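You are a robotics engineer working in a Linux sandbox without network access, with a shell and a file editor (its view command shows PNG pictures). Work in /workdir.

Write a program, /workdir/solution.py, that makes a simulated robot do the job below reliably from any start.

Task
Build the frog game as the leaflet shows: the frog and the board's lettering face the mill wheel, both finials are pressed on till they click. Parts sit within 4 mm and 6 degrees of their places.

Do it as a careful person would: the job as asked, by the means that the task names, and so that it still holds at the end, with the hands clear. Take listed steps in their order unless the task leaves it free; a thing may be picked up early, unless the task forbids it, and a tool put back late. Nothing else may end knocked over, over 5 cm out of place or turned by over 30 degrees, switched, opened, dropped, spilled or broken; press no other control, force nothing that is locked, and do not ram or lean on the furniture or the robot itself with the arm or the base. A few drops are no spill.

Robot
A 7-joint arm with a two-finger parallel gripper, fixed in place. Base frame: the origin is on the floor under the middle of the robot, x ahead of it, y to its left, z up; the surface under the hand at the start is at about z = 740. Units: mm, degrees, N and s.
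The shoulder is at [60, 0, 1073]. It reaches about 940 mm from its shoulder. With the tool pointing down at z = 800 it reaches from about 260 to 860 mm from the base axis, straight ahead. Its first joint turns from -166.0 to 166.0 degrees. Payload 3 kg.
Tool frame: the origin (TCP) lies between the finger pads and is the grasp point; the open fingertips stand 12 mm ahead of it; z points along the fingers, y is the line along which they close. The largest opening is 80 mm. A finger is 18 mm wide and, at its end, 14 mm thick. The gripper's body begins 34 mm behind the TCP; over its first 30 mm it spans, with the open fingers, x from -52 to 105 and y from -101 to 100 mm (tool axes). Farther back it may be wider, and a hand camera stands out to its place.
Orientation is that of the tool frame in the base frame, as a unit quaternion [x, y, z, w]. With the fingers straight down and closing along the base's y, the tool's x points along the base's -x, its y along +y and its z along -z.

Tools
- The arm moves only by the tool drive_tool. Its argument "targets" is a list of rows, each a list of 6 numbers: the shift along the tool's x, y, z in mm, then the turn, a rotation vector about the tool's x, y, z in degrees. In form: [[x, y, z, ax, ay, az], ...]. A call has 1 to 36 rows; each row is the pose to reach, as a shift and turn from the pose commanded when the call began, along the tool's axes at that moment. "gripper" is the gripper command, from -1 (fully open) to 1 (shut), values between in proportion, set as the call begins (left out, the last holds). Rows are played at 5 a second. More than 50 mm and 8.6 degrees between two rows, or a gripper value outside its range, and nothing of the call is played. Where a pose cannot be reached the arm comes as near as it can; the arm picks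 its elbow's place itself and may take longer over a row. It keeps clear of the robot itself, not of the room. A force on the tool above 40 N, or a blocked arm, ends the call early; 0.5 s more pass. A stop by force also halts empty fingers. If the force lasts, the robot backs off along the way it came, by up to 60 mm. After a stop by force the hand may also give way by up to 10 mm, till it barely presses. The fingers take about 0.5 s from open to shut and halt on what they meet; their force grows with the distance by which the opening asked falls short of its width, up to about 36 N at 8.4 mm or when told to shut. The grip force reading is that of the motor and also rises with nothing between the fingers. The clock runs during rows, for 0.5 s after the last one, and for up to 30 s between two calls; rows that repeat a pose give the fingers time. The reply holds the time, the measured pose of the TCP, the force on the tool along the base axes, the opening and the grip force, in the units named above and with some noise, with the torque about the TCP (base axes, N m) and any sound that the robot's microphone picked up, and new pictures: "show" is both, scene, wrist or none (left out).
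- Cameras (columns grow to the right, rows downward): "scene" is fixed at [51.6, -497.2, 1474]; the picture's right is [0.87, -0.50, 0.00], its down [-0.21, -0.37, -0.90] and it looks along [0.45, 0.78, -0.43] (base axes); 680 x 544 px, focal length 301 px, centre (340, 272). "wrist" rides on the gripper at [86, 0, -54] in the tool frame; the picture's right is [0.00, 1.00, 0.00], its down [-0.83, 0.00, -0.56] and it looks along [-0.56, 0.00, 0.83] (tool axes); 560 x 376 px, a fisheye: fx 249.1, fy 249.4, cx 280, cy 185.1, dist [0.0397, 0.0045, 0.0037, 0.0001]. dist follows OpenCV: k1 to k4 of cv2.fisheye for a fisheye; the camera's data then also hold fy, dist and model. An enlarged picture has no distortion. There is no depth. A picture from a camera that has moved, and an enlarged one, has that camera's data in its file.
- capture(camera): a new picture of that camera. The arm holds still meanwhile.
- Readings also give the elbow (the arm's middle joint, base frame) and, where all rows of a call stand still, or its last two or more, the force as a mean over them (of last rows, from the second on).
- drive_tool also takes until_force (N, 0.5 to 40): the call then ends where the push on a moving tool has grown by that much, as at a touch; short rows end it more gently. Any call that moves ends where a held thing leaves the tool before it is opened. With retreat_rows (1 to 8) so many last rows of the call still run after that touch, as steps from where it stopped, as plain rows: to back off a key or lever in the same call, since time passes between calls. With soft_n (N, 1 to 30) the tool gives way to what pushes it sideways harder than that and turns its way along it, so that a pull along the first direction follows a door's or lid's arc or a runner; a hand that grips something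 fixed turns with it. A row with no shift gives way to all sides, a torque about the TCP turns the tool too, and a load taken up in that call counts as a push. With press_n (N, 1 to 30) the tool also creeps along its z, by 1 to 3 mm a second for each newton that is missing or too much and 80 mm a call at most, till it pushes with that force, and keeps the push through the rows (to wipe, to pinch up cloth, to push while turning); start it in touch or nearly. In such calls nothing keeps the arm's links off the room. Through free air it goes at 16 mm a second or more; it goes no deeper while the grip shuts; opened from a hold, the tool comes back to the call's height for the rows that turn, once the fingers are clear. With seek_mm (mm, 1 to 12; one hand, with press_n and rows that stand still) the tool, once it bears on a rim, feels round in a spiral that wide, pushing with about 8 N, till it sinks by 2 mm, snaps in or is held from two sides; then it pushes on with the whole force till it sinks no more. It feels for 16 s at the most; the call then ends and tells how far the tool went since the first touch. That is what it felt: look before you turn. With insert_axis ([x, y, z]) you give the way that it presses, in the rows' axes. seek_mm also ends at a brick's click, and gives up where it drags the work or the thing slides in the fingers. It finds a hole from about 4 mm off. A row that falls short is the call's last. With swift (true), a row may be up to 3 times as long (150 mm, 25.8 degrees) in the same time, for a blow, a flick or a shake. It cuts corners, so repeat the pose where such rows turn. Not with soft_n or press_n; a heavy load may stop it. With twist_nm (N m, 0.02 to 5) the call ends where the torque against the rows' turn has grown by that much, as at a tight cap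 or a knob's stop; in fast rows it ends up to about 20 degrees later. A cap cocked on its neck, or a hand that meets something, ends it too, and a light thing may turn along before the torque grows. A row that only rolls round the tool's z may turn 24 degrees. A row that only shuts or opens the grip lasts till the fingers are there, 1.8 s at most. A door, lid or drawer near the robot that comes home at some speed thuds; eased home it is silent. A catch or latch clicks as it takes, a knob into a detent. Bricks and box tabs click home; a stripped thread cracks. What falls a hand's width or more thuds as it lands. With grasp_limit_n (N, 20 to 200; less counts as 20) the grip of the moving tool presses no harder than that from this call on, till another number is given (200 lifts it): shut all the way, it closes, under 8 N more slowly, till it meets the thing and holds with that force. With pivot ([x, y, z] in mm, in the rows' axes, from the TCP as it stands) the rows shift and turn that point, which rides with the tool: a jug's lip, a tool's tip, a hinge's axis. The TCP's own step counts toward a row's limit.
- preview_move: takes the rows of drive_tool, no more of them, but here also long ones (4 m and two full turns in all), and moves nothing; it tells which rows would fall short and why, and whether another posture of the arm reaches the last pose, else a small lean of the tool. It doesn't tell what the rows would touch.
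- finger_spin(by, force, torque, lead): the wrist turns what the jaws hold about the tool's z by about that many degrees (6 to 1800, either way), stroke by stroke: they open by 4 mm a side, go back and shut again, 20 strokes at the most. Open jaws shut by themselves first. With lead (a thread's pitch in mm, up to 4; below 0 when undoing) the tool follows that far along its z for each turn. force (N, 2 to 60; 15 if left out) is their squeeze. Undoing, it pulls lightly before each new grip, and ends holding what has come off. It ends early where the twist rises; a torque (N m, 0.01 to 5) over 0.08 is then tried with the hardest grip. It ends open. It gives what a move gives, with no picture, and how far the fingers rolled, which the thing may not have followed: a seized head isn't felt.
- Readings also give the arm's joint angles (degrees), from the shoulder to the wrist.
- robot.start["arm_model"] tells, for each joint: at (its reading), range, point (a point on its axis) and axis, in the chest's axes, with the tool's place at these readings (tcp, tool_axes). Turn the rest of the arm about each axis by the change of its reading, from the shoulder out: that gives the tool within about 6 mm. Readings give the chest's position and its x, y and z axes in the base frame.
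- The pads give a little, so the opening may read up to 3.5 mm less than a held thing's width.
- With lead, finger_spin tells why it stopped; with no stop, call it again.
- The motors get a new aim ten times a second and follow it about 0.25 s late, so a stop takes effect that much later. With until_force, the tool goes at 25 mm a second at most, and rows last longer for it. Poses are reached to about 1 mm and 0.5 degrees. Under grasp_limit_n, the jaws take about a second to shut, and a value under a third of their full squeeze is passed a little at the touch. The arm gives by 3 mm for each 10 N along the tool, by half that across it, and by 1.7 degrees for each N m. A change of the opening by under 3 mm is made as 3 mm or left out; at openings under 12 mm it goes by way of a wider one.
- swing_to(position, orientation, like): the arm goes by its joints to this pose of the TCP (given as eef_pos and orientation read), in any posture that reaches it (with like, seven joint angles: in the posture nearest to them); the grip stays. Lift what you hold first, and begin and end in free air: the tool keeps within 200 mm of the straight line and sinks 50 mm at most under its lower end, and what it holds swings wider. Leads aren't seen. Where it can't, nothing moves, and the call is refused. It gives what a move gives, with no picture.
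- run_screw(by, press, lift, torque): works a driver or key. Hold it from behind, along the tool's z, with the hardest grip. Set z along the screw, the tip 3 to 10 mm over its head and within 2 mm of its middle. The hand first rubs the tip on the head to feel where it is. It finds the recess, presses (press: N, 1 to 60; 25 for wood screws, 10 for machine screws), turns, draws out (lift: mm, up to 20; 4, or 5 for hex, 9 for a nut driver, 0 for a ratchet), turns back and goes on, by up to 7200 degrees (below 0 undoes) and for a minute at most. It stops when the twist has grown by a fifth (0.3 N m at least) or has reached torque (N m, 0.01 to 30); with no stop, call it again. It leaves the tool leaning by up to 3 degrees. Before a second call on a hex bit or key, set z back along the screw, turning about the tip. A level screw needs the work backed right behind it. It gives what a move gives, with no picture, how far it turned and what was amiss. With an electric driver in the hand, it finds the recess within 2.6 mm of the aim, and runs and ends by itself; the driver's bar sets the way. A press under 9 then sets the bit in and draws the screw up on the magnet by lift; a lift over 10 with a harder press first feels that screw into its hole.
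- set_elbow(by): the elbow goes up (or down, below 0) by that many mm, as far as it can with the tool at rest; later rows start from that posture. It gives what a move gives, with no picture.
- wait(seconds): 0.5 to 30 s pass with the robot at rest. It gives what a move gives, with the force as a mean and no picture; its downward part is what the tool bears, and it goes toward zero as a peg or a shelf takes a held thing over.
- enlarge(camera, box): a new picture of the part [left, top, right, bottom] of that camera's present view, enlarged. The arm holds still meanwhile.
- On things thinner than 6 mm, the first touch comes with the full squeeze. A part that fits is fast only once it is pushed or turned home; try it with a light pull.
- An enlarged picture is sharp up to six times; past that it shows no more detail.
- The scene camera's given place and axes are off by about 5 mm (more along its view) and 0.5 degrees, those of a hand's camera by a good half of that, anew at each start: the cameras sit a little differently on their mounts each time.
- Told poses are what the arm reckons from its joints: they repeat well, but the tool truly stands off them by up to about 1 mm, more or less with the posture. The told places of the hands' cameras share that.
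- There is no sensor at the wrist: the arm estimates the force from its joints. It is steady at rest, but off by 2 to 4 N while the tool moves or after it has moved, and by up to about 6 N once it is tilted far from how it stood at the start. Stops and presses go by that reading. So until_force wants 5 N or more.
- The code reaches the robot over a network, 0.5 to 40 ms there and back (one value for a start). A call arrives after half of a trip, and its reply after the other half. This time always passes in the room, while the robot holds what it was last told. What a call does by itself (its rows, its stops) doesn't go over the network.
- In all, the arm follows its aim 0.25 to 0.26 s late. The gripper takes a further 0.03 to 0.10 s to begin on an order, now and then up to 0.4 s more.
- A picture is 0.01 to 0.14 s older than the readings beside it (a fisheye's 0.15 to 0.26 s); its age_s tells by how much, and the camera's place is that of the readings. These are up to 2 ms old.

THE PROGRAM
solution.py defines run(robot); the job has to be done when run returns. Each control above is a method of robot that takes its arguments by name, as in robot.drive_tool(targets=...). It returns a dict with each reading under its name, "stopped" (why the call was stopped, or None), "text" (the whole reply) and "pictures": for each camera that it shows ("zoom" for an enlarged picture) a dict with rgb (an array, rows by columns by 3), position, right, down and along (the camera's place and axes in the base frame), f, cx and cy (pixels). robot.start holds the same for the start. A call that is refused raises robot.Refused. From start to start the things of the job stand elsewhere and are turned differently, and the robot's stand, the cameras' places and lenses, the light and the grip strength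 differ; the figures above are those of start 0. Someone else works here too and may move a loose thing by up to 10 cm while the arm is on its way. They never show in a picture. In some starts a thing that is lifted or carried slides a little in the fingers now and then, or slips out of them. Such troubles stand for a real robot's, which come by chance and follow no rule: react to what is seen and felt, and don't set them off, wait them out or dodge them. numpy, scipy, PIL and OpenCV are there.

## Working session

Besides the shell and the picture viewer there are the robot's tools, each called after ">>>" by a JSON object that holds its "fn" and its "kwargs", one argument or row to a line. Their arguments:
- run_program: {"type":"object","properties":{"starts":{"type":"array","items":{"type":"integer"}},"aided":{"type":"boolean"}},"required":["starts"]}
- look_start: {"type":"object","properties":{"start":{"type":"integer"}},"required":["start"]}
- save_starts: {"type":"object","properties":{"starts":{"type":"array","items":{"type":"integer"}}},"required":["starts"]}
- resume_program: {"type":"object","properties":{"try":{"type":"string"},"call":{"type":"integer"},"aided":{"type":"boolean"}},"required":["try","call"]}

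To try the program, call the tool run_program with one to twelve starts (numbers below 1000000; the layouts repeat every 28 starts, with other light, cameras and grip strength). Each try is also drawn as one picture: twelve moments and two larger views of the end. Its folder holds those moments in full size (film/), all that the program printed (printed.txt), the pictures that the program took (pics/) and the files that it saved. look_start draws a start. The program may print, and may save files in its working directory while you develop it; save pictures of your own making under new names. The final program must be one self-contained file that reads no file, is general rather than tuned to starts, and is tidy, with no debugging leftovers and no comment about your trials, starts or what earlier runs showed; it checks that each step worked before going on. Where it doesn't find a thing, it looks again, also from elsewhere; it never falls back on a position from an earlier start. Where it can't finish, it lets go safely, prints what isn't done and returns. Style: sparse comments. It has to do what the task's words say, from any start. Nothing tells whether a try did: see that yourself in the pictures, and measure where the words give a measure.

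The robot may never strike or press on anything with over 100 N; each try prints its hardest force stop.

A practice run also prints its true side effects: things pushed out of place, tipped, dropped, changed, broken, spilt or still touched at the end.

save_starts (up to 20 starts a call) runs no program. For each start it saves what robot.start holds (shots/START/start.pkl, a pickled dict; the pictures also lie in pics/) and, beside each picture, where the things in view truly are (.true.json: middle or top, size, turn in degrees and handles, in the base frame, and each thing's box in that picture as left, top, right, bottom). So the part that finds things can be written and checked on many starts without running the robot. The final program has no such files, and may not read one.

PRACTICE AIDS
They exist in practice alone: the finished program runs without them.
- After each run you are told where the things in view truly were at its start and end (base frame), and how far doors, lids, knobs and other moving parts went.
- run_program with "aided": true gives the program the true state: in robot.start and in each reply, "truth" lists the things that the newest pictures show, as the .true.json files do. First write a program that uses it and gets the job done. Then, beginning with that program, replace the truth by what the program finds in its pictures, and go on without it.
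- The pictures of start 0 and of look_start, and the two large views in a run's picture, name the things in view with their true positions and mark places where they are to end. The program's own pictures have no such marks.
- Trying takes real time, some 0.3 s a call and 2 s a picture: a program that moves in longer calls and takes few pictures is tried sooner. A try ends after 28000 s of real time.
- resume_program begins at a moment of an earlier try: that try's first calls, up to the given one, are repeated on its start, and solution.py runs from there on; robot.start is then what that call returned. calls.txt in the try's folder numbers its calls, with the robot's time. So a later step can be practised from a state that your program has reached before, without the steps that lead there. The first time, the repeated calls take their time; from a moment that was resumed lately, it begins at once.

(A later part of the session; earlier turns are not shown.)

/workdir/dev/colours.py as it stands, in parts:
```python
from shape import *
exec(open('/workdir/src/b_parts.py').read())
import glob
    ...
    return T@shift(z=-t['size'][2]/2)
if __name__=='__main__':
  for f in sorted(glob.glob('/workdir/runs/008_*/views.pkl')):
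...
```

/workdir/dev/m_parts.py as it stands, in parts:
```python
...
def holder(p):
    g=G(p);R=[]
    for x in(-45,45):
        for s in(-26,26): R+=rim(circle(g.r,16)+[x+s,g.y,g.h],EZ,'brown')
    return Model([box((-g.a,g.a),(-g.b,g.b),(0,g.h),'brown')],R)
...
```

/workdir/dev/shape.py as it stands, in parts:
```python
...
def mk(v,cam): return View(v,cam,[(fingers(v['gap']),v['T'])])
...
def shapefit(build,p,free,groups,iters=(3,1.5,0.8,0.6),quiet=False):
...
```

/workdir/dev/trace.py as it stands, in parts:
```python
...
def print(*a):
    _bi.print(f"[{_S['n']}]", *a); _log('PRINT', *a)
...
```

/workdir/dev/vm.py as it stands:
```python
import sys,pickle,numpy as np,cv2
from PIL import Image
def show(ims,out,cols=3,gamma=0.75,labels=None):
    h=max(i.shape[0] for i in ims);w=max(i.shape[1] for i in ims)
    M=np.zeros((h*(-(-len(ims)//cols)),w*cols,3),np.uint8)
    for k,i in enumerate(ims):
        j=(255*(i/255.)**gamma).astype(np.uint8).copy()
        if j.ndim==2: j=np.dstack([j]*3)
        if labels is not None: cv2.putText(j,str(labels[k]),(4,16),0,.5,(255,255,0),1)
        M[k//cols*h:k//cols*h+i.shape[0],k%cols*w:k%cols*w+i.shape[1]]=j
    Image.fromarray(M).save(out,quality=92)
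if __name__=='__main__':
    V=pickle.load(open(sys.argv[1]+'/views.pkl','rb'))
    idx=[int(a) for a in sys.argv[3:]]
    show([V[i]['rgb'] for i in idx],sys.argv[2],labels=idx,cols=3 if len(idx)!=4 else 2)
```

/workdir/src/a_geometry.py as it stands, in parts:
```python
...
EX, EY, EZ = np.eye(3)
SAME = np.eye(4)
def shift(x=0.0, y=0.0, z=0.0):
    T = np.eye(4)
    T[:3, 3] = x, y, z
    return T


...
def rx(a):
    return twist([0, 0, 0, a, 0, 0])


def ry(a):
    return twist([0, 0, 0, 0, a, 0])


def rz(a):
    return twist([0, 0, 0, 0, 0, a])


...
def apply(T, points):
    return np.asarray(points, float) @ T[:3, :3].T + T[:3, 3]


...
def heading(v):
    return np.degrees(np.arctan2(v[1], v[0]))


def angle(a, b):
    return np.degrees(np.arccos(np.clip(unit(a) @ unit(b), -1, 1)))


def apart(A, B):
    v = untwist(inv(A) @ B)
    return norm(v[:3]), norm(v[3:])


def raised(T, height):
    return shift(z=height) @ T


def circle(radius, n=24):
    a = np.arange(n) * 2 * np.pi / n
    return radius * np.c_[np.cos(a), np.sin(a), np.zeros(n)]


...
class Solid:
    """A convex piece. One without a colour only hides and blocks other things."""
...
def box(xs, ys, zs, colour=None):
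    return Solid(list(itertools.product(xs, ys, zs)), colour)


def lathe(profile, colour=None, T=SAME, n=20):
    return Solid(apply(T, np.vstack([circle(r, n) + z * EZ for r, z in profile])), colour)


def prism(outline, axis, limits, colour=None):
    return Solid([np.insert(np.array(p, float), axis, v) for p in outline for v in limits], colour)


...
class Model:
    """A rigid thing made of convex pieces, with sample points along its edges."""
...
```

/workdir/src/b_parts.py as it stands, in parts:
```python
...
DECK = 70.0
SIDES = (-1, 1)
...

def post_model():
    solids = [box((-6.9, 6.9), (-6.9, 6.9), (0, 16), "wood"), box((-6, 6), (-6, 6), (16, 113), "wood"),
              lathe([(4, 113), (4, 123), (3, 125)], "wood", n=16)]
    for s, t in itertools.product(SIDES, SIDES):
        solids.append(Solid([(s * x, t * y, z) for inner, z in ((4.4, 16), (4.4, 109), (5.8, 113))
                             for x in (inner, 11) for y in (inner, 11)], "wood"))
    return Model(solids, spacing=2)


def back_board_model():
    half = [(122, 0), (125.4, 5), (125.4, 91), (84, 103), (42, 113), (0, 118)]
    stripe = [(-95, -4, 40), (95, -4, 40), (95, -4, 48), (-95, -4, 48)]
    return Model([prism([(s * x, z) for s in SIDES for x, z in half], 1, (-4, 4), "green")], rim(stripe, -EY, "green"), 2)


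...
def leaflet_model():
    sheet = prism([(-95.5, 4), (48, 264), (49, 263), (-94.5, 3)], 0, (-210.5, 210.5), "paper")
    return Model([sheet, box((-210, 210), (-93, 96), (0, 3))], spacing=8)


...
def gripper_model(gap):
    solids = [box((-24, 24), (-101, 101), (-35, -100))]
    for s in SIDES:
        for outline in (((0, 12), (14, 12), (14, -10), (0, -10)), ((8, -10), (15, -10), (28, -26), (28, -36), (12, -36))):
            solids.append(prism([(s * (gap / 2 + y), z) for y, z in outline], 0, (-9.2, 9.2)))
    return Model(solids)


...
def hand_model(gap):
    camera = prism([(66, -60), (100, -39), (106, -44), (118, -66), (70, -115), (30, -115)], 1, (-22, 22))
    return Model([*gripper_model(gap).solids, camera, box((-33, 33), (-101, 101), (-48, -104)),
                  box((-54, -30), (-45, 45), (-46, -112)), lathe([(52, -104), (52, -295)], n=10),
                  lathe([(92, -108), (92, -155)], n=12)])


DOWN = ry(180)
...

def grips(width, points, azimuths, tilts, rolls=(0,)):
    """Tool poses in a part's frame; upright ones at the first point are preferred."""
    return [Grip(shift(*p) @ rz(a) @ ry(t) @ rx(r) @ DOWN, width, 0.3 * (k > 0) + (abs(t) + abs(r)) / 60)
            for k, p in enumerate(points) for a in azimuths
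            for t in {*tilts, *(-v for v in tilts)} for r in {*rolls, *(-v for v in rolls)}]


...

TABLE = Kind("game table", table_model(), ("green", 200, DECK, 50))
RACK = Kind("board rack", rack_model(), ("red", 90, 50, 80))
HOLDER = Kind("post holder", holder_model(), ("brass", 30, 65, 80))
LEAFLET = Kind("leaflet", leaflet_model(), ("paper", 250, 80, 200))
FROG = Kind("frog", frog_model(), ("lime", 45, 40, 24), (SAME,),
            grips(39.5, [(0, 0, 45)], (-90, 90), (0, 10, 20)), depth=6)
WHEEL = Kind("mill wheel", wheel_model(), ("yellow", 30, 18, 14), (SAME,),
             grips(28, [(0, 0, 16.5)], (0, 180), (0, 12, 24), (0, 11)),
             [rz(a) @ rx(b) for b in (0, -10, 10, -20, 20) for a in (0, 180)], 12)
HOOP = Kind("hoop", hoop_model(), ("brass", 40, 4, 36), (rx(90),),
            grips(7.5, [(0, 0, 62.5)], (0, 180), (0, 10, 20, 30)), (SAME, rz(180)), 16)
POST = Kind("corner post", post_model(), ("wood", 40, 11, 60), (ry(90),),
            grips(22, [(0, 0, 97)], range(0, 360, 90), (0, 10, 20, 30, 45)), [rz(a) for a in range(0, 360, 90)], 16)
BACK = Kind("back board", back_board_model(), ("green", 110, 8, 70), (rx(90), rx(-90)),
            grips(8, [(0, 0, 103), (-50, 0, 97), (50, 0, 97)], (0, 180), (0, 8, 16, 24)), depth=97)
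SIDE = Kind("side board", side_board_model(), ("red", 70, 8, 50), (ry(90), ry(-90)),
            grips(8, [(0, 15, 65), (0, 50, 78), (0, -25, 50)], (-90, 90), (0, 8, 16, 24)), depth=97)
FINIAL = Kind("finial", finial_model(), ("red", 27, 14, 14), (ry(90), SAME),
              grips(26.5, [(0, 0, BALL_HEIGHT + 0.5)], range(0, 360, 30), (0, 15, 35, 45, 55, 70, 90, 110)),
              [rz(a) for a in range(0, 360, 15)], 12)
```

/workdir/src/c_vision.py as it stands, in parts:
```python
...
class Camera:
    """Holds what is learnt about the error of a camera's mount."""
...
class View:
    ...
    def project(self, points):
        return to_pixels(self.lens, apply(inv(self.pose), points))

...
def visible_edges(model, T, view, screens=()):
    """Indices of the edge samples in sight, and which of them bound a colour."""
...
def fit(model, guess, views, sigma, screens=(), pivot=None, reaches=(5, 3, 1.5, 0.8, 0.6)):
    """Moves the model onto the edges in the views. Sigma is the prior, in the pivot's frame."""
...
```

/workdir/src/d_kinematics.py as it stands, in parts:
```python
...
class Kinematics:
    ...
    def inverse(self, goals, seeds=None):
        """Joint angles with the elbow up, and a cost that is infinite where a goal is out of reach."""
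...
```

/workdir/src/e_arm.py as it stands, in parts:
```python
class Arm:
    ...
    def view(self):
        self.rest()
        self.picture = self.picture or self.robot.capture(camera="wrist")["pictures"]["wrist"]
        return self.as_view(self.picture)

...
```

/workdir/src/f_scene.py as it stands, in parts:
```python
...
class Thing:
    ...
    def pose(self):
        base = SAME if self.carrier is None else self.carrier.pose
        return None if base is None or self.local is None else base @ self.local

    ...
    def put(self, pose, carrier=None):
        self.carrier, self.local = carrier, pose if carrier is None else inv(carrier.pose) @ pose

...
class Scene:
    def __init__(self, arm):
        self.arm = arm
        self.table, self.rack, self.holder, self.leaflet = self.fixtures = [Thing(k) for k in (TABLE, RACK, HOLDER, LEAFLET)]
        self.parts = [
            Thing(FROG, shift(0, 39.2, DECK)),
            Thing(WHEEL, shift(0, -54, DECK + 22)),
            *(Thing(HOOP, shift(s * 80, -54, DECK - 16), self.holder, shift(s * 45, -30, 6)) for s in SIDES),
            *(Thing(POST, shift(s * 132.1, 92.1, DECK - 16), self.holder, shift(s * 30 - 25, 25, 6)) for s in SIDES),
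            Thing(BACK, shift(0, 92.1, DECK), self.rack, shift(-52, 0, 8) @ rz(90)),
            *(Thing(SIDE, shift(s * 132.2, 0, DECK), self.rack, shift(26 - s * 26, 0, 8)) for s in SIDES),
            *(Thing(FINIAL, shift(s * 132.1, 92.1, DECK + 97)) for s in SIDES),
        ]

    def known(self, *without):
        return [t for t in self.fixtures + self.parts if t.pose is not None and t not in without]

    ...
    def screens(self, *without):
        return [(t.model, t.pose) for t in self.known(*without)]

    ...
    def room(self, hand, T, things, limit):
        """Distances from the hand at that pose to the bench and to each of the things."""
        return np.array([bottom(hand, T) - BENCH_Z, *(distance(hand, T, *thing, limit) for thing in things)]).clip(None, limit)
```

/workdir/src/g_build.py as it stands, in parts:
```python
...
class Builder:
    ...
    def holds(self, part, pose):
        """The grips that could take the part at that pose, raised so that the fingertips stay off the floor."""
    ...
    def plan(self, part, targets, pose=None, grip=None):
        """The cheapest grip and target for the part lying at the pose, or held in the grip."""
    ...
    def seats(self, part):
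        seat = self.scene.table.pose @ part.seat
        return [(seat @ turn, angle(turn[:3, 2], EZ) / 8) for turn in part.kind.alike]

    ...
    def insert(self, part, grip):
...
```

View /workdir/v/a.jpg

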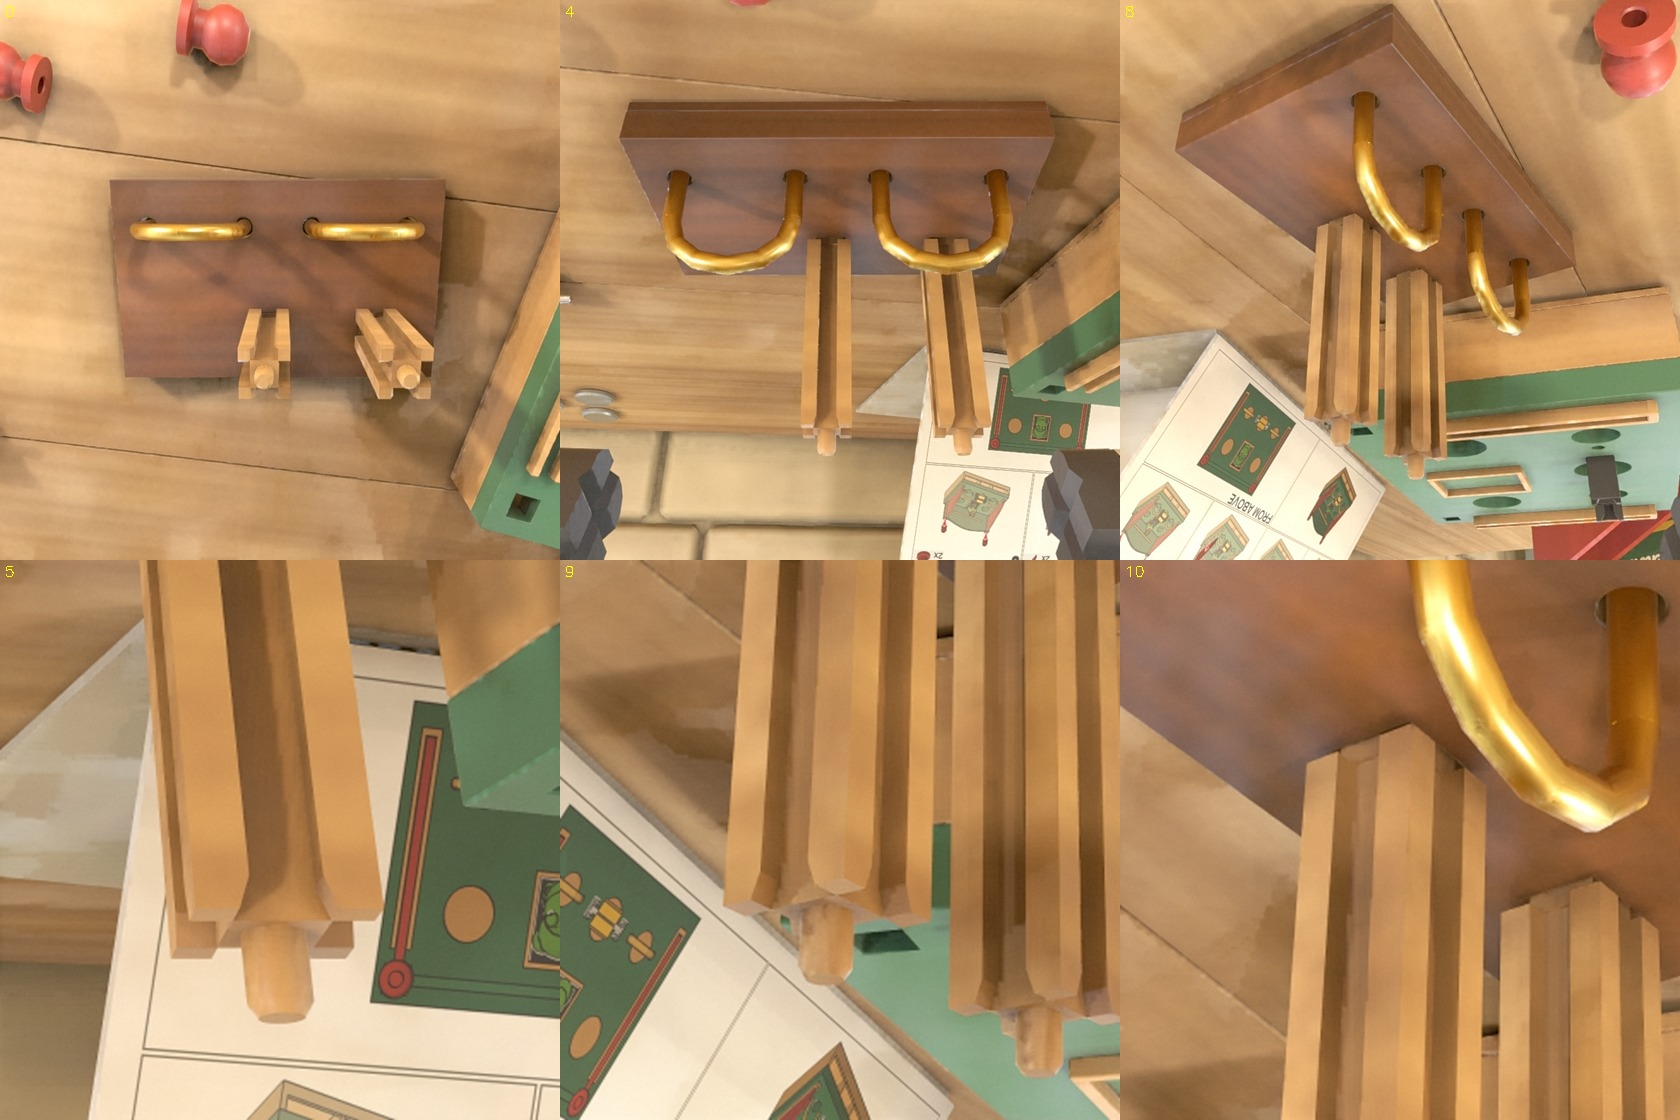

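```bash
cd /workdir && sed -n 1,45p dev/m_parts.py; cat > dev/ld.py <<'E'
import sys,pickle,glob,time
sys.path.insert(0,'/workdir/dev')
for _f in sorted(glob.glob('/workdir/src/[a-z]_*.py')): exec(open(_f).read())
from vm import show
np.set_printoptions(precision=2,suppress=True,linewidth=170)
KIND={k.name:k for k in (TABLE,RACK,HOLDER,LEAFLET,FROG,WHEEL,HOOP,POST,BACK,SIDE,FINIAL)}
def load(run,k):
    d=pickle.load(open(glob.glob(f'/workdir/runs/{run}/f{k:03d}.pkl')[0],'rb'))
    cam=Camera();cam.error=d['error']
    d['views']=[View(dict(v,rgb=cv2.imdecode(v['rgb'],1)[...,::-1].copy()),cam,[(gripper_model(round(d['gap'])),d['T'])]) for v in d['views']]
    ref=d['guess'] if d['guess'] is not None else d['pose']
    d['screens']=[(KIND[n].model,T) for n,T in d['things'] if T is not None and not(n==d['name'] and apart(T,ref)[0]<20)]
    return d
def overlay(view,items,screens=(),s=1):
    im=cv2.resize(view.lens['rgb'],None,fx=s,fy=s,interpolation=cv2.INTER_CUBIC).copy()
    for m,T in items:
        i,o=visible_edges(m,T,view,screens)
        for u,oo in zip(view.project(apply(T,m.points[i])),o):
            u=(u+.5)*s-.5
            cv2.circle(im,(int(u[0]*16),int(u[1]*16)),10,(0,255,255) if oo else (0,0,255),-1,cv2.LINE_AA,4)
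    return im
E
grep -h -A8 '"leaflet"' shots/*/pics/*.true.json | head -0; python3 - <<'E'
import pickle
L=pickle.load(open('/workdir/runs/008_start26/views.pkl','rb'))
print({t['name']:t for v in L for t in v.get('truth',[]) if t['name'] in('leaflet','post holder','board rack','frog','finial','mill wheel')})
E
```

```text
from shape import *
cam=Camera();cam.error=np.load('fix7.npy');V=[mk(v,cam) for v in B]
ims=[]
G=lambda p:type('P',(),p)
def fin(p):
    g=G(p);a=np.radians(np.arange(0,181,30))
    return Model([lathe([(g.r0,0),(g.r0,g.h0)],'red',n=32),lathe([(g.r1,g.h0),(g.r1,g.c)],'red'),lathe(list(zip(g.r*np.sin(a),g.c+g.r*np.cos(a))),'red')],rim(circle(g.b),-EZ,'red'),2)
p=dict(r0=14,h0=5.5,r1=9,c=21,r=13.4,b=4.3)
F=lambda x,y,a:shift(x,y,754)@rz(a)@ry(92)@shift(z=-17)
gr=[]
for T,idx in((F(587,69,-58),(11,12,13)),(F(490,120,129),(14,))):
    f=fit(fin(p),T,[V[i] for i in idx],(5,5,.5,1,1,10));print(f.quality,untwist(f.pose));gr.append([f.pose,[V[i] for i in idx],[.3,1,1,3,3,.1],[]])
p,Ts=shapefit(fin,p,list(p),gr);ims+=[overlay(V[12],[(fin(p),Ts[0])])];print(Ts[0][:3,2:],Ts[1][:3,2:])
def wheel(p):
    g=G(p)
    return Model([box((-g.l,g.l),(-g.r,g.r),(-g.t,g.t),'yellow'),box((-g.l,g.l),(-g.t,g.t),(-g.r,g.r),'yellow'),lathe([(g.a,-g.L),(g.a,g.L)],'grey',ry(90))],[],2)
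p=dict(l=19,r=19,t=1.5,a=3,L=32.5)
p,Ts=shapefit(wheel,p,list(p),[[shift(761,185,754.5)@rz(131)@rx(45),V[15:18],[1,1,1,1,1,1],[]]]);ims+=[overlay(V[17],[(wheel(p),Ts[0])])]
def holder(p):
    g=G(p);R=[]
    for x in(-45,45):
        for s in(-26,26): R+=rim(circle(g.r,16)+[x+s,g.y,g.h],EZ,'brown')
    return Model([box((-g.a,g.a),(-g.b,g.b),(0,g.h),'brown')],R)
def post(p):
    g=G(p);S=[box((-g.c,g.c),(-g.c,g.c),(0,g.h),'wood'),lathe([(g.r,g.h),(g.r,g.H-2),(g.r2,g.H)],'wood',n=16)]
    for a in(1,-1):
        for b in(1,-1):
            S.append(Solid([(a*x,b*y,z) for i,z in((g.i,16),(g.i,g.h-4),(g.j,g.h)) for x in(i,g.o) for y in(i,g.o)],'wood'))
    return Model(S)
def hoop(p):
    g=G(p);S=[lathe([(g.l,0),(g.l,g.h)],'brass',shift(x=s*g.s),16) for s in(1,-1)]
    rings=[apply(shift(z=g.h)@ry(-a)@shift(x=g.R),circle(g.r,16)) for a in range(0,181,30)]
    return Model(S+[Solid(np.vstack(k),'brass') for k in zip(rings,rings[1:])])
TH=shift(542,239,740)@rz(-38)
pp=dict(c=6,h=113,r=4,H=125,r2=3,i=4.5,j=6,o=11);ph=dict(l=3.8,h=37,s=26,R=26.5,r=4)
print(inv(TH)@[514,292,740,1],inv(TH)@[561,256,740,1],inv(TH)@[488,243,740,1],inv(TH)@[559,188,740,1])
sc=[(post(pp),TH@shift(x,25,6)) for x in(-55,5)]+[(hoop(ph),TH@shift(x,-30,6)) for x in(-45,45)]
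p=dict(a=90,b=55,h=22,r=4.5,y=-30)
p,Ts=shapefit(holder,p,list(p),[[TH,V[0:11],[1,1,.3,.1,.1,1],sc]]);TH=Ts[0];H=[(holder(p),TH)];ims+=[overlay(V[4],H,sc)]
sc=[(post(pp),TH@shift(x,25,6)) for x in(-55,5)]+[(hoop(ph),TH@shift(x,-30,6)) for x in(-45,45)]
p,Ts=shapefit(post,pp,list(pp),[[sc[k][1],V[0:11],[1,1,.1,.1,.1,1],H+sc[:k]+sc[k+1:]] for k in(0,1)],(1.5,1,.6,.6));ims+=[overlay(V[i],[(post(p),Ts[0])],H) for i in(1,5)]
p,Ts=shapefit(hoop,ph,list(ph),[[sc[k][1],V[0:11],[1,1,.1,1,.1,1],H+sc[:k]+sc[k+1:]] for k in(2,3)],(1.5,1,.6,.6));ims+=[overlay(V[i],[(hoop(p),Ts[0])],H) for i in(7,)]
show(ims,'../v/a.jpg')
{'frog': {'name': 'frog', 'centre': [579.0, -218.0, 777.0], 'size': [48.0, 62.0, 75.0], 'yaw': -20.0, 'tilt': 0, 'foot_top_z': [740.0, 815.0]}, 'mill wheel': {'name': 'mill wheel', 'centre': [674.0, -382.0, 754.0], 'size': [65.0, 29.0, 29.0], 'yaw': 88.0, 'tilt': 0, 'foot_top_z': [740.0, 769.0]}, 'finial': {'name': 'finial', 'centre': [609.0, -324.0, 754.0], 'size': [28.0, 28.0, 34.0], 'yaw': 11.0, 'tilt': 90, 'foot_top_z': [740.0, 768.0]}, 'post holder': {'name': 'post holder', 'centre': [793.0, -297.0, 751.0], 'size': [180.0, 110.0, 22.0], 'yaw': -104.0, 'tilt': 0, 'foot_top_z': [740.0, 762.0]}, 'board rack': {'name': 'board rack', 'centre': [762.0, 268.0, 753.0], 'size': [140.0, 160.0, 26.0], 'yaw': -92.0, 'tilt': 0, 'foot_top_z': [740.0, 766.0]}}
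```

```bash
cd /workdir/dev && cat > t.py <<'E'
from shape import *
import ld
cam=Camera();cam.error=np.load('fix7.npy');V=[mk(v,cam) for v in B]
C=[mk(v,cam) for v in pickle.load(open('/workdir/runs/006_start7/views.pkl','rb'))]
G=lambda p:type('P',(),p)
ims=[]
def post(p):
    g=G(p);S=[box((-g.t,g.t),(-g.t,g.t),(g.t0,g.s),'wood'),box((-6,6),(-6,6),(g.s,g.h),'wood'),lathe([(4,g.h),(4,g.H-2),(3,g.H)],'wood',n=16)]
    for a in(1,-1):
        for b in(1,-1):
            S.append(Solid([(a*x,b*y,z) for i,z in((4.4,g.s),(4.4,g.h-4),(5.8,g.h)) for x in(i,g.o) for y in(i,g.o)],'wood'))
    return Model(S,spacing=1.5)
TH=shift(542,239,740)@rz(-38)
TH=fit(ld.HOLDER.model,TH,V[:11],[1,1,.1,.1,.1,1]).pose;H=[(ld.HOLDER.model,TH)]
pp=dict(h=113,H=125,o=11,s=20,t=7,t0=0)
sc=[(post(pp),TH@shift(x,25,6)) for x in(-55,5)]+[(ld.HOOP.model,TH@shift(x,-30,6)) for x in(-45,45)]
p,Ts=shapefit(post,pp,list(pp)[:5],[[sc[k][1],V[0:11],[1,1,.1,.1,.1,1],H+sc[:k]+sc[k+1:]] for k in(0,1)],(2.5,1.5,1,.6));ims+=[overlay(V[10],[(post(p),Ts[1])],H)]
p,Ts=shapefit(post,dict(p,t0=1),['t','t0'],[[raised(Ts[1],60),C[1:3],[1,1,1,.3,.3,1],[]]],(2.5,1.5,1,.6));ims+=[overlay(C[2],[(post(p),Ts[0])],H)]
def back(p):
    g=G(p);half=[(g.a,0),(g.w,g.b),(g.w,g.h),(g.x1,g.z1),(g.x2,g.z2),(0,g.H)]
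    return Model([prism([(s*x,z) for s in(1,-1) for x,z in half],1,(-4,4),'green')],[],2)
p=dict(a=122,w=125.4,b=5,h=91,x1=84,z1=104,x2=42,z2=114,H=118)
T=fit(back(p),shift(85,666,748)@rz(78),V[23:31],[3,3,.3,.1,.1,2],reaches=(8,5,3,1)).pose
sc=[(ld.SIDE.model,T@rz(-90)@shift(x)) for x in(52,104)]
p,Ts=shapefit(back,p,list(p),[[T,V[23:31],[1,1,.1,.3,.1,1],sc]]);ims+=[overlay(V[i],[(back(p),Ts[0])],sc) for i in(24,26)]
def side(p):
    g=G(p)
    return Model([prism([(82.5,0),(g.w,3),(g.w,g.h),(g.y1,g.h),(g.y2,g.z2),(-g.w,g.z3),(-g.w,3),(-82.5,0)],0,(-g.t,g.t),'red')],[],2)
p=dict(w=85.5,h=92,y1=55,y2=-70,z2=44,z3=30,t=4)
p,Ts=shapefit(side,p,list(p),[[sc[k][1],V[23:31],[1,1,.1,.1,.3,1],[sc[1-k],(ld.BACK.model,T)]] for k in(0,1)]);ims+=[overlay(V[24],[(side(p),Ts[1])],sc[:1])]
d=ld.load('009*',48);L=[t for n,t in d['things'] if n=='leaflet'][0]
d=ld.load('009*',49);ims+=[overlay(d['views'][0],[(ld.LEAFLET.model,L)])]
show(ims,'../v/a.jpg')
E
python3 t.py
```

```text
med res 0.084 h=114.24(0.13) H=125.22(0.16) o=11.07(0.02) s=18.78(0.14) t=6.35(0.25)
  dpose [-0.14 -0.11  0.01 -0.01  0.06  0.16]
  dpose [ 0.1  -0.15 -0.01 -0.01  0.05  0.03]
med res 0.031 t=7.06(0.11) t0=1.67(0.51)
  dpose [-0.87 -0.71  0.66 -0.18  0.19 -0.15]
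med res 0.279 a=120.83(0.78) w=124.96(0.06) b=5.15(0.77) h=90.62(0.23) x1=76.89(2.80) z1=104.44(0.79) x2=37.55(1.50) z2=114.64(0.32) H=117.86(0.22)
  dpose [ 0.19 -0.03  0.04 -0.04  0.01 -0.03]
med res 0.071 w=85.40(0.06) h=92.06(0.14) y1=54.71(0.40) y2=-70.14(0.47) z2=44.25(0.25) z3=30.28(0.26) t=4.07(0.02)
  dpose [-0.19  0.2   0.03 -0.02  0.01  0.  ]
  dpose [ 0.01  0.15 -0.01 -0.02 -0.12 -0.05]
```

View /workdir/v/a.jpg

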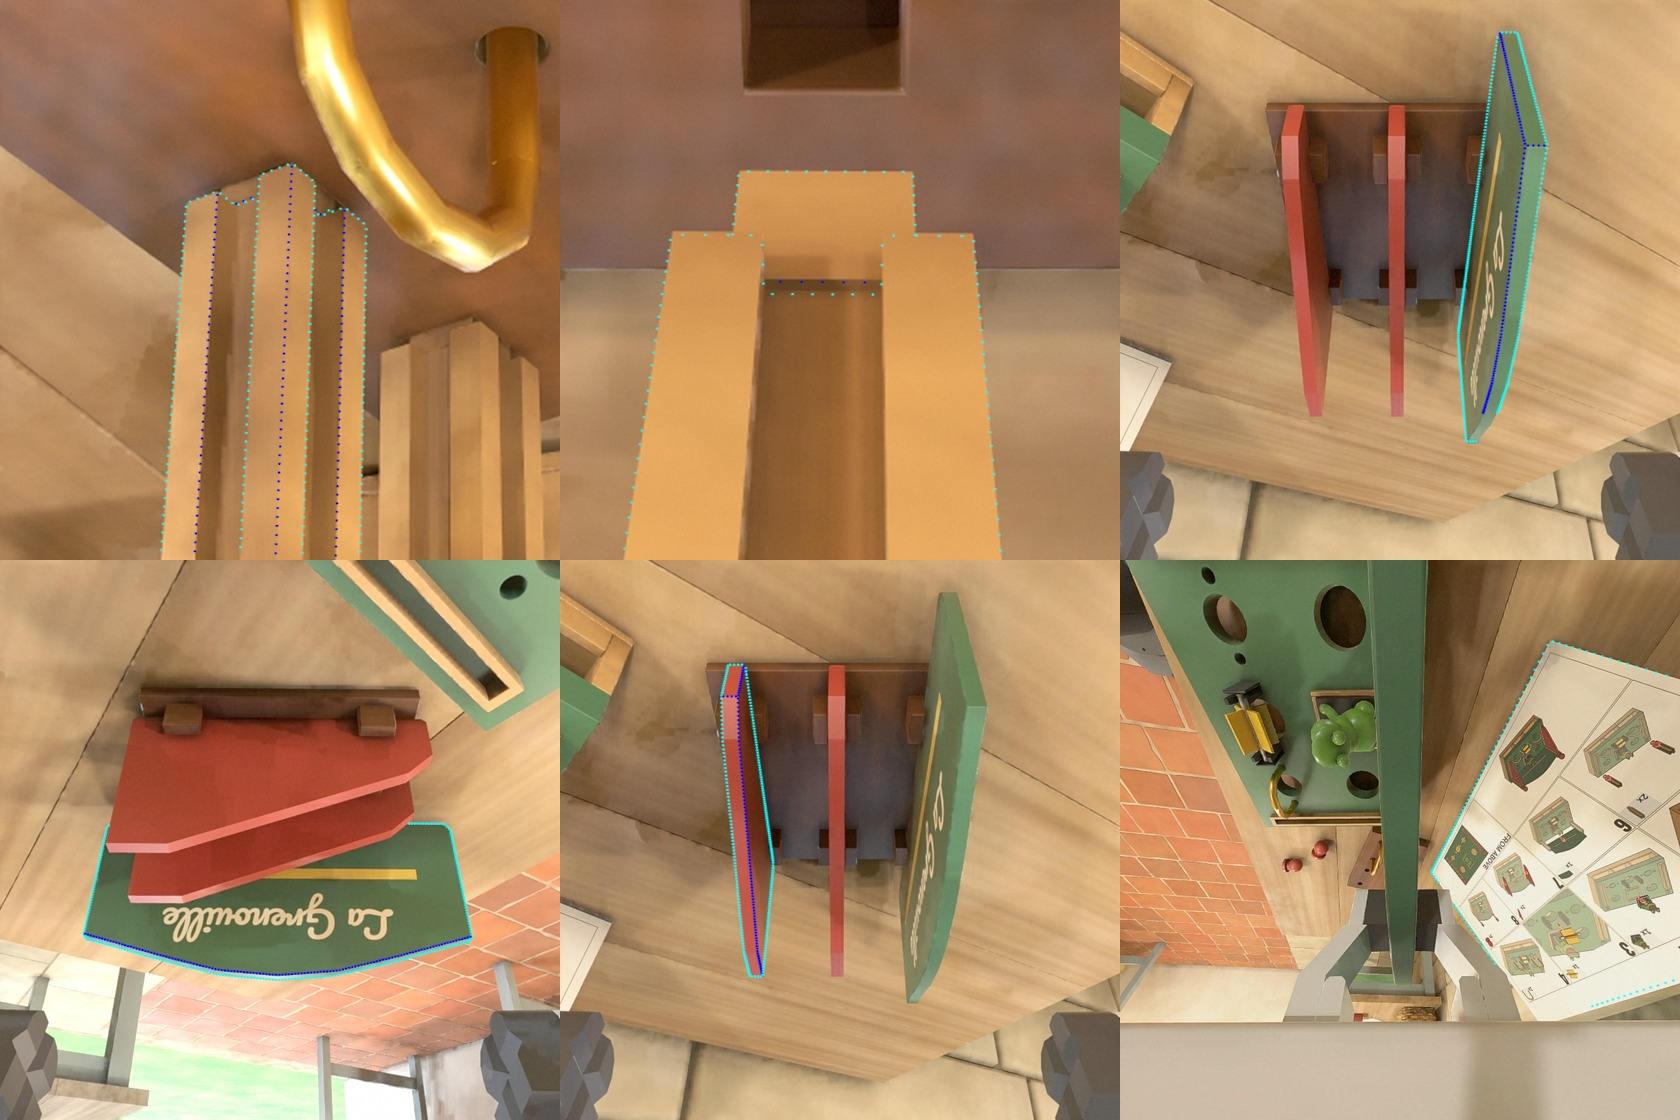

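```bash
cd /workdir && python3 - <<'E'
s=open('src/b_parts.py').read()
a=s.index('def post_model');b=s.index('def back_board_model')
s=s[:a]+'''def post_model():
    tenon = [(s * w, t * w, z) for s in SIDES for t in SIDES for w, z in ((5, 0), (7, 2), (7, 19))]
    solids = [Solid(tenon, "wood"), box((-6, 6), (-6, 6), (19, 114), "wood"),
              lathe([(4, 114), (4, 123), (3, 125)], "wood", n=16)]
    for s, t in itertools.product(SIDES, SIDES):
        solids.append(Solid([(s * x, t * y, z) for inner, z in ((4.4, 19), (4.4, 110), (5.8, 114))
                             for x in (inner, 11) for y in (inner, 11)], "wood"))
    return Model(solids, spacing=2)


'''+s[b:]
s=s.replace("[(122, 0), (125.4, 5), (125.4, 91), (84, 103), (42, 113), (0, 118)]","[(121, 0), (125.2, 5), (125.2, 90.5), (40, 114.5), (0, 118)]")
s=s.replace("[(-95.5, 4), (48, 264), (49, 263), (-94.5, 3)]","[(-95.5, 4), (60, 266), (61, 265), (-94.5, 3)]")
s=s.replace("grips(7.5, [(0, 0, 62.5)], (0, 180), (0, 10, 20, 30)), (SAME, rz(180)), 16)","grips(7.5, [(0, 0, 62.5)], (0, 180), (0, 10, 20, 30), (0, 14, 28), 4), (SAME, rz(180)), 20)")
s=s.replace("for a in range(0, 360, 90)], 16)","for a in range(0, 360, 90)], 19)").replace("depth=97","depth=95").replace("range(0, 360, 15)], 12)","range(0, 360, 15)], 11)")
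s=s.replace('''def grips(width, points, azimuths, tilts, rolls=(0,)):''','''def grips(width, points, azimuths, tilts, rolls=(0,), back=0):''').replace("rx(r) @ DOWN, width","rx(r) @ shift(z=back) @ DOWN, width")
open('src/b_parts.py','w').write(s)
s=open('src/f_scene.py').read()
s=s.replace("-54, DECK - 16","-54, DECK - 20").replace("92.1, DECK - 16","92.1, DECK - 19").replace("DECK + 97","DECK + 95")
open('src/f_scene.py','w').write(s)
E
cat > dev/pl.py <<'E'
from ld import *
import json
def world(s):
    st=pickle.load(open(f'/workdir/shots/{s}/start.pkl','rb'))
    class R:
        start=st
        def capture(s,camera): return st
    b=Builder(R());sc=b.scene
    tr=[]
    for f in glob.glob(f'/workdir/shots/{s}/pics/*.true.json'):
        j=json.load(open(f));tr+=j if isinstance(j,list) else j['things']
    tr=list({(t['name'],tuple(t['centre'])):t for t in tr}.values())
    def P(t):
        T=shift(*t['centre'])@rz(t['yaw'])
        if t['name']=='mill wheel': return T
        if t['name']=='finial': T=T@ry(90)
        return T@shift(z=-t['size'][2]/2)
    by=lambda n:[P(t) for t in tr if t['name']==n]
    sc.table.put(by('game table')[0])
    if by('back board'): sc.rack.put(by('back board')[0]@inv(sc.parts[6].local))
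    h=by('hoop')
    if len(h)==2: H=h[0].copy();H[:3,3]=(h[0][:3,3]+h[1][:3,3])/2;sc.holder.put(H@shift(0,30,-5.5))
    if by('leaflet'): sc.leaflet.put(by('leaflet')[0])
    for p,T in zip(sc.parts[:1],by('frog')): p.put(raised(T,.5))
    for p,T in zip(sc.parts[1:2],by('mill wheel')): p.put(raised(T,.4))
    for p,T in zip(sc.parts[-2:],by('finial')): p.put(T)
    return b
if __name__=='__main__':
  for s in map(int,sys.argv[1:]) if sys.argv[1:] else range(28):
    b=world(s);out=f'{s:2d}:'
    for p in b.scene.parts:
        if p.pose is None: out+=f' {p.name[:4]} ?'
        else:
            c=b.plan(p,b.seats(p),p.pose)
            out+=f' {p.name[:4]} '+('NONE' if c is None else '%d/%d'%(angle((p.pose@c[0].pose)[:3,2],-EZ)+.5,angle((c[1]@c[0].pose)[:3,2],-EZ)+.5))
        p.put(b.scene.table.pose@p.seat,b.scene.table)
    print(out)
E
cd dev; time python3 pl.py
```

```text
 0: frog 0/0 mill 11/11 hoop NONE hoop 20/20 corn 10/10 corn 10/10 back 16/16 side 8/8 side 8/8 fini NONE fini NONE
 1: frog 0/0 mill 11/11 hoop NONE hoop 20/20 corn 0/0 corn 0/0 back 0/0 side 8/8 side 8/8 fini 45/45 fini 45/45
 2: frog 0/0 mill 11/11 hoop NONE hoop 20/20 corn 0/0 corn 0/0 back 16/16 side 16/16 side 8/8 fini 45/45 fini NONE
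 3: frog 0/0 mill 24/26 hoop NONE hoop 20/20 corn 0/0 corn 0/0 back 0/0 side 0/0 side 0/0 fini 45/45 fini 45/45
 4: frog 0/0 mill 11/11 hoop NONE hoop 20/20 corn 0/0 corn 0/0 back 24/24 side 0/0 side 8/8 fini 35/55 fini 35/55
 5: frog 10/10 mill 11/11 hoop NONE hoop 20/20 corn 0/0 corn 0/0 back 0/0 side NONE side 0/0 fini 45/45 fini 35/55
 6: frog 0/0 mill 11/11 hoop NONE hoop 20/20 corn 0/0 corn 20/20 back 24/24 side NONE side 8/8 fini 35/55 fini NONE
 7: frog 0/0 mill 11/11 hoop NONE hoop 20/20 corn 0/0 corn 0/0 back 0/0 side 0/0 side 0/0 fini 45/45 fini 35/55
 8: frog 0/0 mill 11/11 hoop NONE hoop 20/20 corn 0/0 corn 0/0 back 0/0 side 0/0 side 0/0 fini 35/55 fini 45/45
 9: frog 0/0 mill 11/11 hoop NONE hoop 20/20 corn 0/0 corn 0/0 back 8/8 side 0/0 side 8/8 fini 45/45 fini NONE
10: frog 0/0 mill 11/11 hoop NONE hoop 20/20 corn 0/0 corn 10/10 back 0/0 side 0/0 side 0/0 fini NONE fini NONE
11: frog 0/0 mill 11/11 hoop NONE hoop 20/20 corn 0/0 corn 0/0 back 0/0 side 0/0 side 0/0 fini NONE fini 45/45
12: frog 0/0 mill 11/11 hoop NONE hoop 20/20 corn 0/0 corn 10/10 back 0/0 side 8/8 side 8/8 fini 35/55 fini 45/45
13: frog 0/0 mill 11/11 hoop NONE hoop 20/20 corn 20/20 corn 10/10 back NONE side 8/8 side 24/24 fini NONE fini 45/45
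14: frog 0/0 mill 26/24 hoop NONE hoop 17/17 corn 10/10 corn 10/10 back NONE side 16/16 side NONE fini 45/45 fini NONE
15: frog 0/0 mill 11/11 hoop NONE hoop 20/20 corn 10/10 corn 20/20 back NONE side 8/8 side 8/8 fini 35/55 fini 35/55
16: frog 0/0 mill 11/11 hoop NONE hoop 20/20 corn 0/0 corn 0/0 back 0/0 side 8/8 side 0/0 fini 45/45 fini 45/45
17: frog 0/0 mill 11/11 hoop NONE hoop 20/20 corn 0/0 corn 20/20 back 16/16 side 8/8 side 16/16 fini NONE fini 45/45
18: frog 0/0 mill 11/11 hoop NONE hoop 20/20 corn 0/0 corn 0/0 back 0/0 side 0/0 side 0/0 fini 45/45 fini NONE
19: frog 0/0 mill 11/11 hoop NONE hoop 20/20 corn 0/0 corn 0/0 back NONE side 8/8 side 24/24 fini 35/55 fini 45/45
20: frog 0/0 mill 11/11 hoop NONE hoop 20/20 corn 0/0 corn 0/0 back 0/0 side 0/0 side 0/0 fini NONE fini 35/55
21: frog 10/10 mill 11/11 hoop NONE hoop 20/20 corn 0/0 corn 0/0 back 0/0 side 24/24 side 0/0 fini 35/55 fini 35/55
22: frog 0/0 mill 11/11 hoop NONE hoop 20/20 corn 0/0 corn 0/0 back 8/8 side 0/0 side 0/0 fini 35/55 fini NONE
23: frog 0/0 mill 11/11 hoop NONE hoop 20/20 corn 0/0 corn 0/0 back 24/24 side 8/8 side 8/8 fini NONE fini 45/45
24: frog 0/0 mill 11/11 hoop NONE hoop 10/10 corn 20/20 corn 10/10 back 0/0 side 0/0 side 0/0 fini 45/45 fini 35/55
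25: frog 0/0 mill 11/11 hoop NONE hoop 20/20 corn 0/0 corn 0/0 back 0/0 side 8/8 side 8/8 fini 45/45 fini 35/55
26: frog 0/0 mill 11/11 hoop NONE hoop 10/10 corn 10/10 corn 20/20 back 8/8 side 24/24 side 0/0 fini NONE fini 35/55
27: frog 0/0 mill 11/11 hoop NONE hoop 20/20 corn 0/0 corn 0/0 back 8/8 side 0/0 side 0/0 fini NONE fini 35/55
real	0m49.306s
user	0m49.289s
sys	0m0.104s
```

```bash
cd /workdir/dev && cat > t.py <<'E'
from pl import *
def why(s,k,filt=lambda g:True):
    b=world(s);sc=b.scene
    for p in sc.parts[:k]: p.put(sc.table.pose@p.seat,sc.table)
    p=sc.parts[k];S=b.seats(p)[0][0]
    print(s,p.name,'at',p.pose[:3,3],heading(p.pose[:3,0]).round(),'r',norm(p.pose[:2,3]-[60,0]).round(),heading(p.pose[:2,3]-[60,0]).round(),'seat',heading(S[:3,0]).round(),'r',norm(S[:2,3]-[60,0]).round(),heading(S[:2,3]-[60,0]).round())
    names=['bench']+[t.name[:6] for t in sc.known(p)]+['self']
    for g in b.holds(p,p.pose):
        if not filt(g): continue
        o=f'{g.pose[:3,3].round()} z{g.pose[:2,2]} x{g.pose[:2,0].round()}'
        for P,lift in((p.pose,200),(S,p.kind.depth+70)):
            T=P@g.pose;q,c=b.kinematics.inverse([T,raised(T,lift)])
            r=np.min([sc.room(hand_model(round(g.width+14)),raised(T,h),sc.screens(p)+[(p.model,P)],12) for h in(0,15,40,90,160)],axis=0)
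            o+=f' | {c} '+' '.join(f'{n}:{v:.0f}' for n,v in zip(names,r) if v<3)
        print(o)
why(1,2,lambda g:abs(g.pose[1,2])>.4 and abs(g.pose[0,2])<.2)
why(13,6,lambda g:g.pose[0,3]<-10)
why(14,6,lambda g:g.pose[0,3]<-10 and g.pose[0,2]>0)
why(19,6,lambda g:g.pose[0,3]<-10 and g.pose[0,2]>=0)
why(5,7,lambda g:abs(g.pose[1,2])<.2)
E
python3 t.py
```

```text
1 hoop at [565.59 382.45 746.  ] -36.0 r 634.0 37.0 seat -128.0 r 675.0 65.0
13 back board at [136. 847. 748.] 29.0 r 850.0 85.0 seat -49.0 r 795.0 59.0
[-50.   0.  97.] z[ 0. -0.] x[-1. -0.] | [inf inf]  | [inf inf] 
[-50.   0.  97.] z[-0.14 -0.  ] x[-1. -0.] | [inf inf]  | [1.28  inf] 
[-50.   0.  97.] z[0.41 0.  ] x[-1. -0.] | [0.01 0.41]  | [inf inf] 
[-50.   0.  97.] z[-0.28 -0.  ] x[-1. -0.] | [inf inf]  | [0.39  inf] 
[-50.   0.  97.] z[ 0.28 -0.  ] x[-1. -0.] | [0.26  inf]  | [inf inf] 
[-50.   0.  97.] z[0.14 0.  ] x[-1. -0.] | [inf inf]  | [inf inf] 
[-50.   0.  97.] z[-0.41  0.  ] x[-1. -0.] | [inf inf] self:1 | [0.05  inf] self:1
[-50.   0.  97.] z[-0.  0.] x[ 1. -0.] | [inf inf]  | [inf inf] 
[-50.   0.  97.] z[ 0.14 -0.  ] x[ 1. -0.] | [inf inf]  | [inf inf] 
[-50.   0.  97.] z[-0.41  0.  ] x[ 1. -0.] | [inf inf] self:-13 | [ 0. inf] self:-13
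[-50.   0.  97.] z[ 0.28 -0.  ] x[ 1. -0.] | [0.25  inf]  | [inf inf] 
[-50.   0.  97.] z[-0.28  0.  ] x[ 1. -0.] | [inf inf] self:-3 | [0.11  inf] self:-3
[-50.   0.  97.] z[-0.14  0.  ] x[ 1. -0.] | [inf inf]  | [0.62  inf] 
[-50.   0.  97.] z[ 0.41 -0.  ] x[ 1. -0.] | [0.01 0.4 ]  | [inf inf] 
14 back board at [ 73. 861. 748.] 33.0 r 861.0 89.0 seat 128.0 r 671.0 68.0
[-50.   0.  97.] z[0. 0.] x[-1. -0.] | [inf inf]  | [0. 0.] 
[-50.   0.  97.] z[0.41 0.  ] x[-1. -0.] | [0.31  inf]  | [0. 0.] 
[-50.   0.  97.] z[0.28 0.  ] x[-1. -0.] | [inf inf]  | [0. 0.] 
[-50.   0.  97.] z[0.14 0.  ] x[-1. -0.] | [inf inf]  | [0. 0.] 
[-50.   0.  97.] z[ 0.14 -0.  ] x[ 1. -0.] | [inf inf]  | [0.56 0.84] 
[-50.   0.  97.] z[ 0.28 -0.  ] x[ 1. -0.] | [inf inf]  | [0.05 0.36] 
[-50.   0.  97.] z[ 0.41 -0.  ] x[ 1. -0.] | [0.31  inf]  | [0.   0.06] 
19 back board at [163. 861. 748.] 18.0 r 867.0 83.0 seat 17.0 r 684.0 70.0
[-50.   0.  97.] z[0. 0.] x[-1. -0.] | [inf inf]  | [0. 0.] 
[-50.   0.  97.] z[0.41 0.  ] x[-1. -0.] | [inf inf]  | [0. 0.] 
[-50.   0.  97.] z[0.28 0.  ] x[-1.  0.] | [inf inf]  | [0. 0.] 
[-50.   0.  97.] z[0.14 0.  ] x[-1. -0.] | [inf inf]  | [0. 0.] 
[-50.   0.  97.] z[ 0.14 -0.  ] x[ 1. -0.] | [inf inf]  | [0. 0.] 
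[-50.   0.  97.] z[ 0.28 -0.  ] x[ 1. -0.] | [inf inf]  | [0. 0.] 
[-50.   0.  97.] z[ 0.41 -0.  ] x[ 1. -0.] | [inf inf]  | [0. 0.] 
5 side board at [174.3  666.99 748.  ] -66.0 r 677.0 80.0 seat 44.0 r 462.0 72.0
[ 0. 15. 65.] z[ 0. -0.] x[0. 1.] | [0. 0.] back b:-18 | [inf inf] 
[ 0. 15. 65.] z[-0.    0.14] x[-0.  1.] | [0. 0.] back b:-16 | [0.4 1. ] 
[ 0. 15. 65.] z[-0.   -0.14] x[-0.  1.] | [0. 0.] back b:-21 | [inf inf] 
[ 0. 15. 65.] z[0. 0.] x[-0. -1.] | [0. 0.] back b:-18 | [0. 0.] 
[ 0. 15. 65.] z[-0.   -0.14] x[-0. -1.] | [0. 0.] back b:-21 | [0. 0.] 
[ 0. 15. 65.] z[0.   0.14] x[-0. -1.] | [0. 0.] back b:-16 | [0. 0.] 
[ 0. 50. 78.] z[ 0. -0.] x[0. 1.] | [0. 0.] back b:-23 | [inf inf] 
[ 0. 50. 78.] z[-0.    0.14] x[-0.  1.] | [0. 0.] back b:-24 | [0.8 inf] 
[ 0. 50. 78.] z[-0.   -0.14] x[-0.  1.] | [0. 0.] back b:-22 | [inf inf] 
[ 0. 50. 78.] z[0. 0.] x[-0. -1.] | [0. 0.] back b:-23 | [0. 0.] 
[ 0. 50. 78.] z[-0.   -0.14] x[-0. -1.] | [0. 0.] back b:-22 | [0. 0.] 
[ 0. 50. 78.] z[0.   0.14] x[-0. -1.] | [0. 0.] back b:-24 | [0. 0.] 
[  0. -25.  50.] z[ 0. -0.] x[0. 1.] | [0. 0.] back b:-8 self:-3 | [inf inf] corner:-0 self:-3
[  0. -25.  50.] z[-0.    0.14] x[-0.  1.] | [0. 0.] back b:-4 | [0.09 0.56] 
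[  0. -25.  50.] z[-0.   -0.14] x[-0.  1.] | [0. 0.] back b:-12 self:-13 | [inf inf] corner:-14 back b:-6 self:-13
[  0. -25.  50.] z[0. 0.] x[-0. -1.] | [0. 0.] back b:-8 | [0. 0.] 
[  0. -25.  50.] z[-0.   -0.14] x[-0. -1.] | [0. 0.] back b:-12 | [0. 0.] 
[  0. -25.  50.] z[0.   0.14] x[-0. -1.] | [0. 0.] back b:-4 | [0. 0.] 
```

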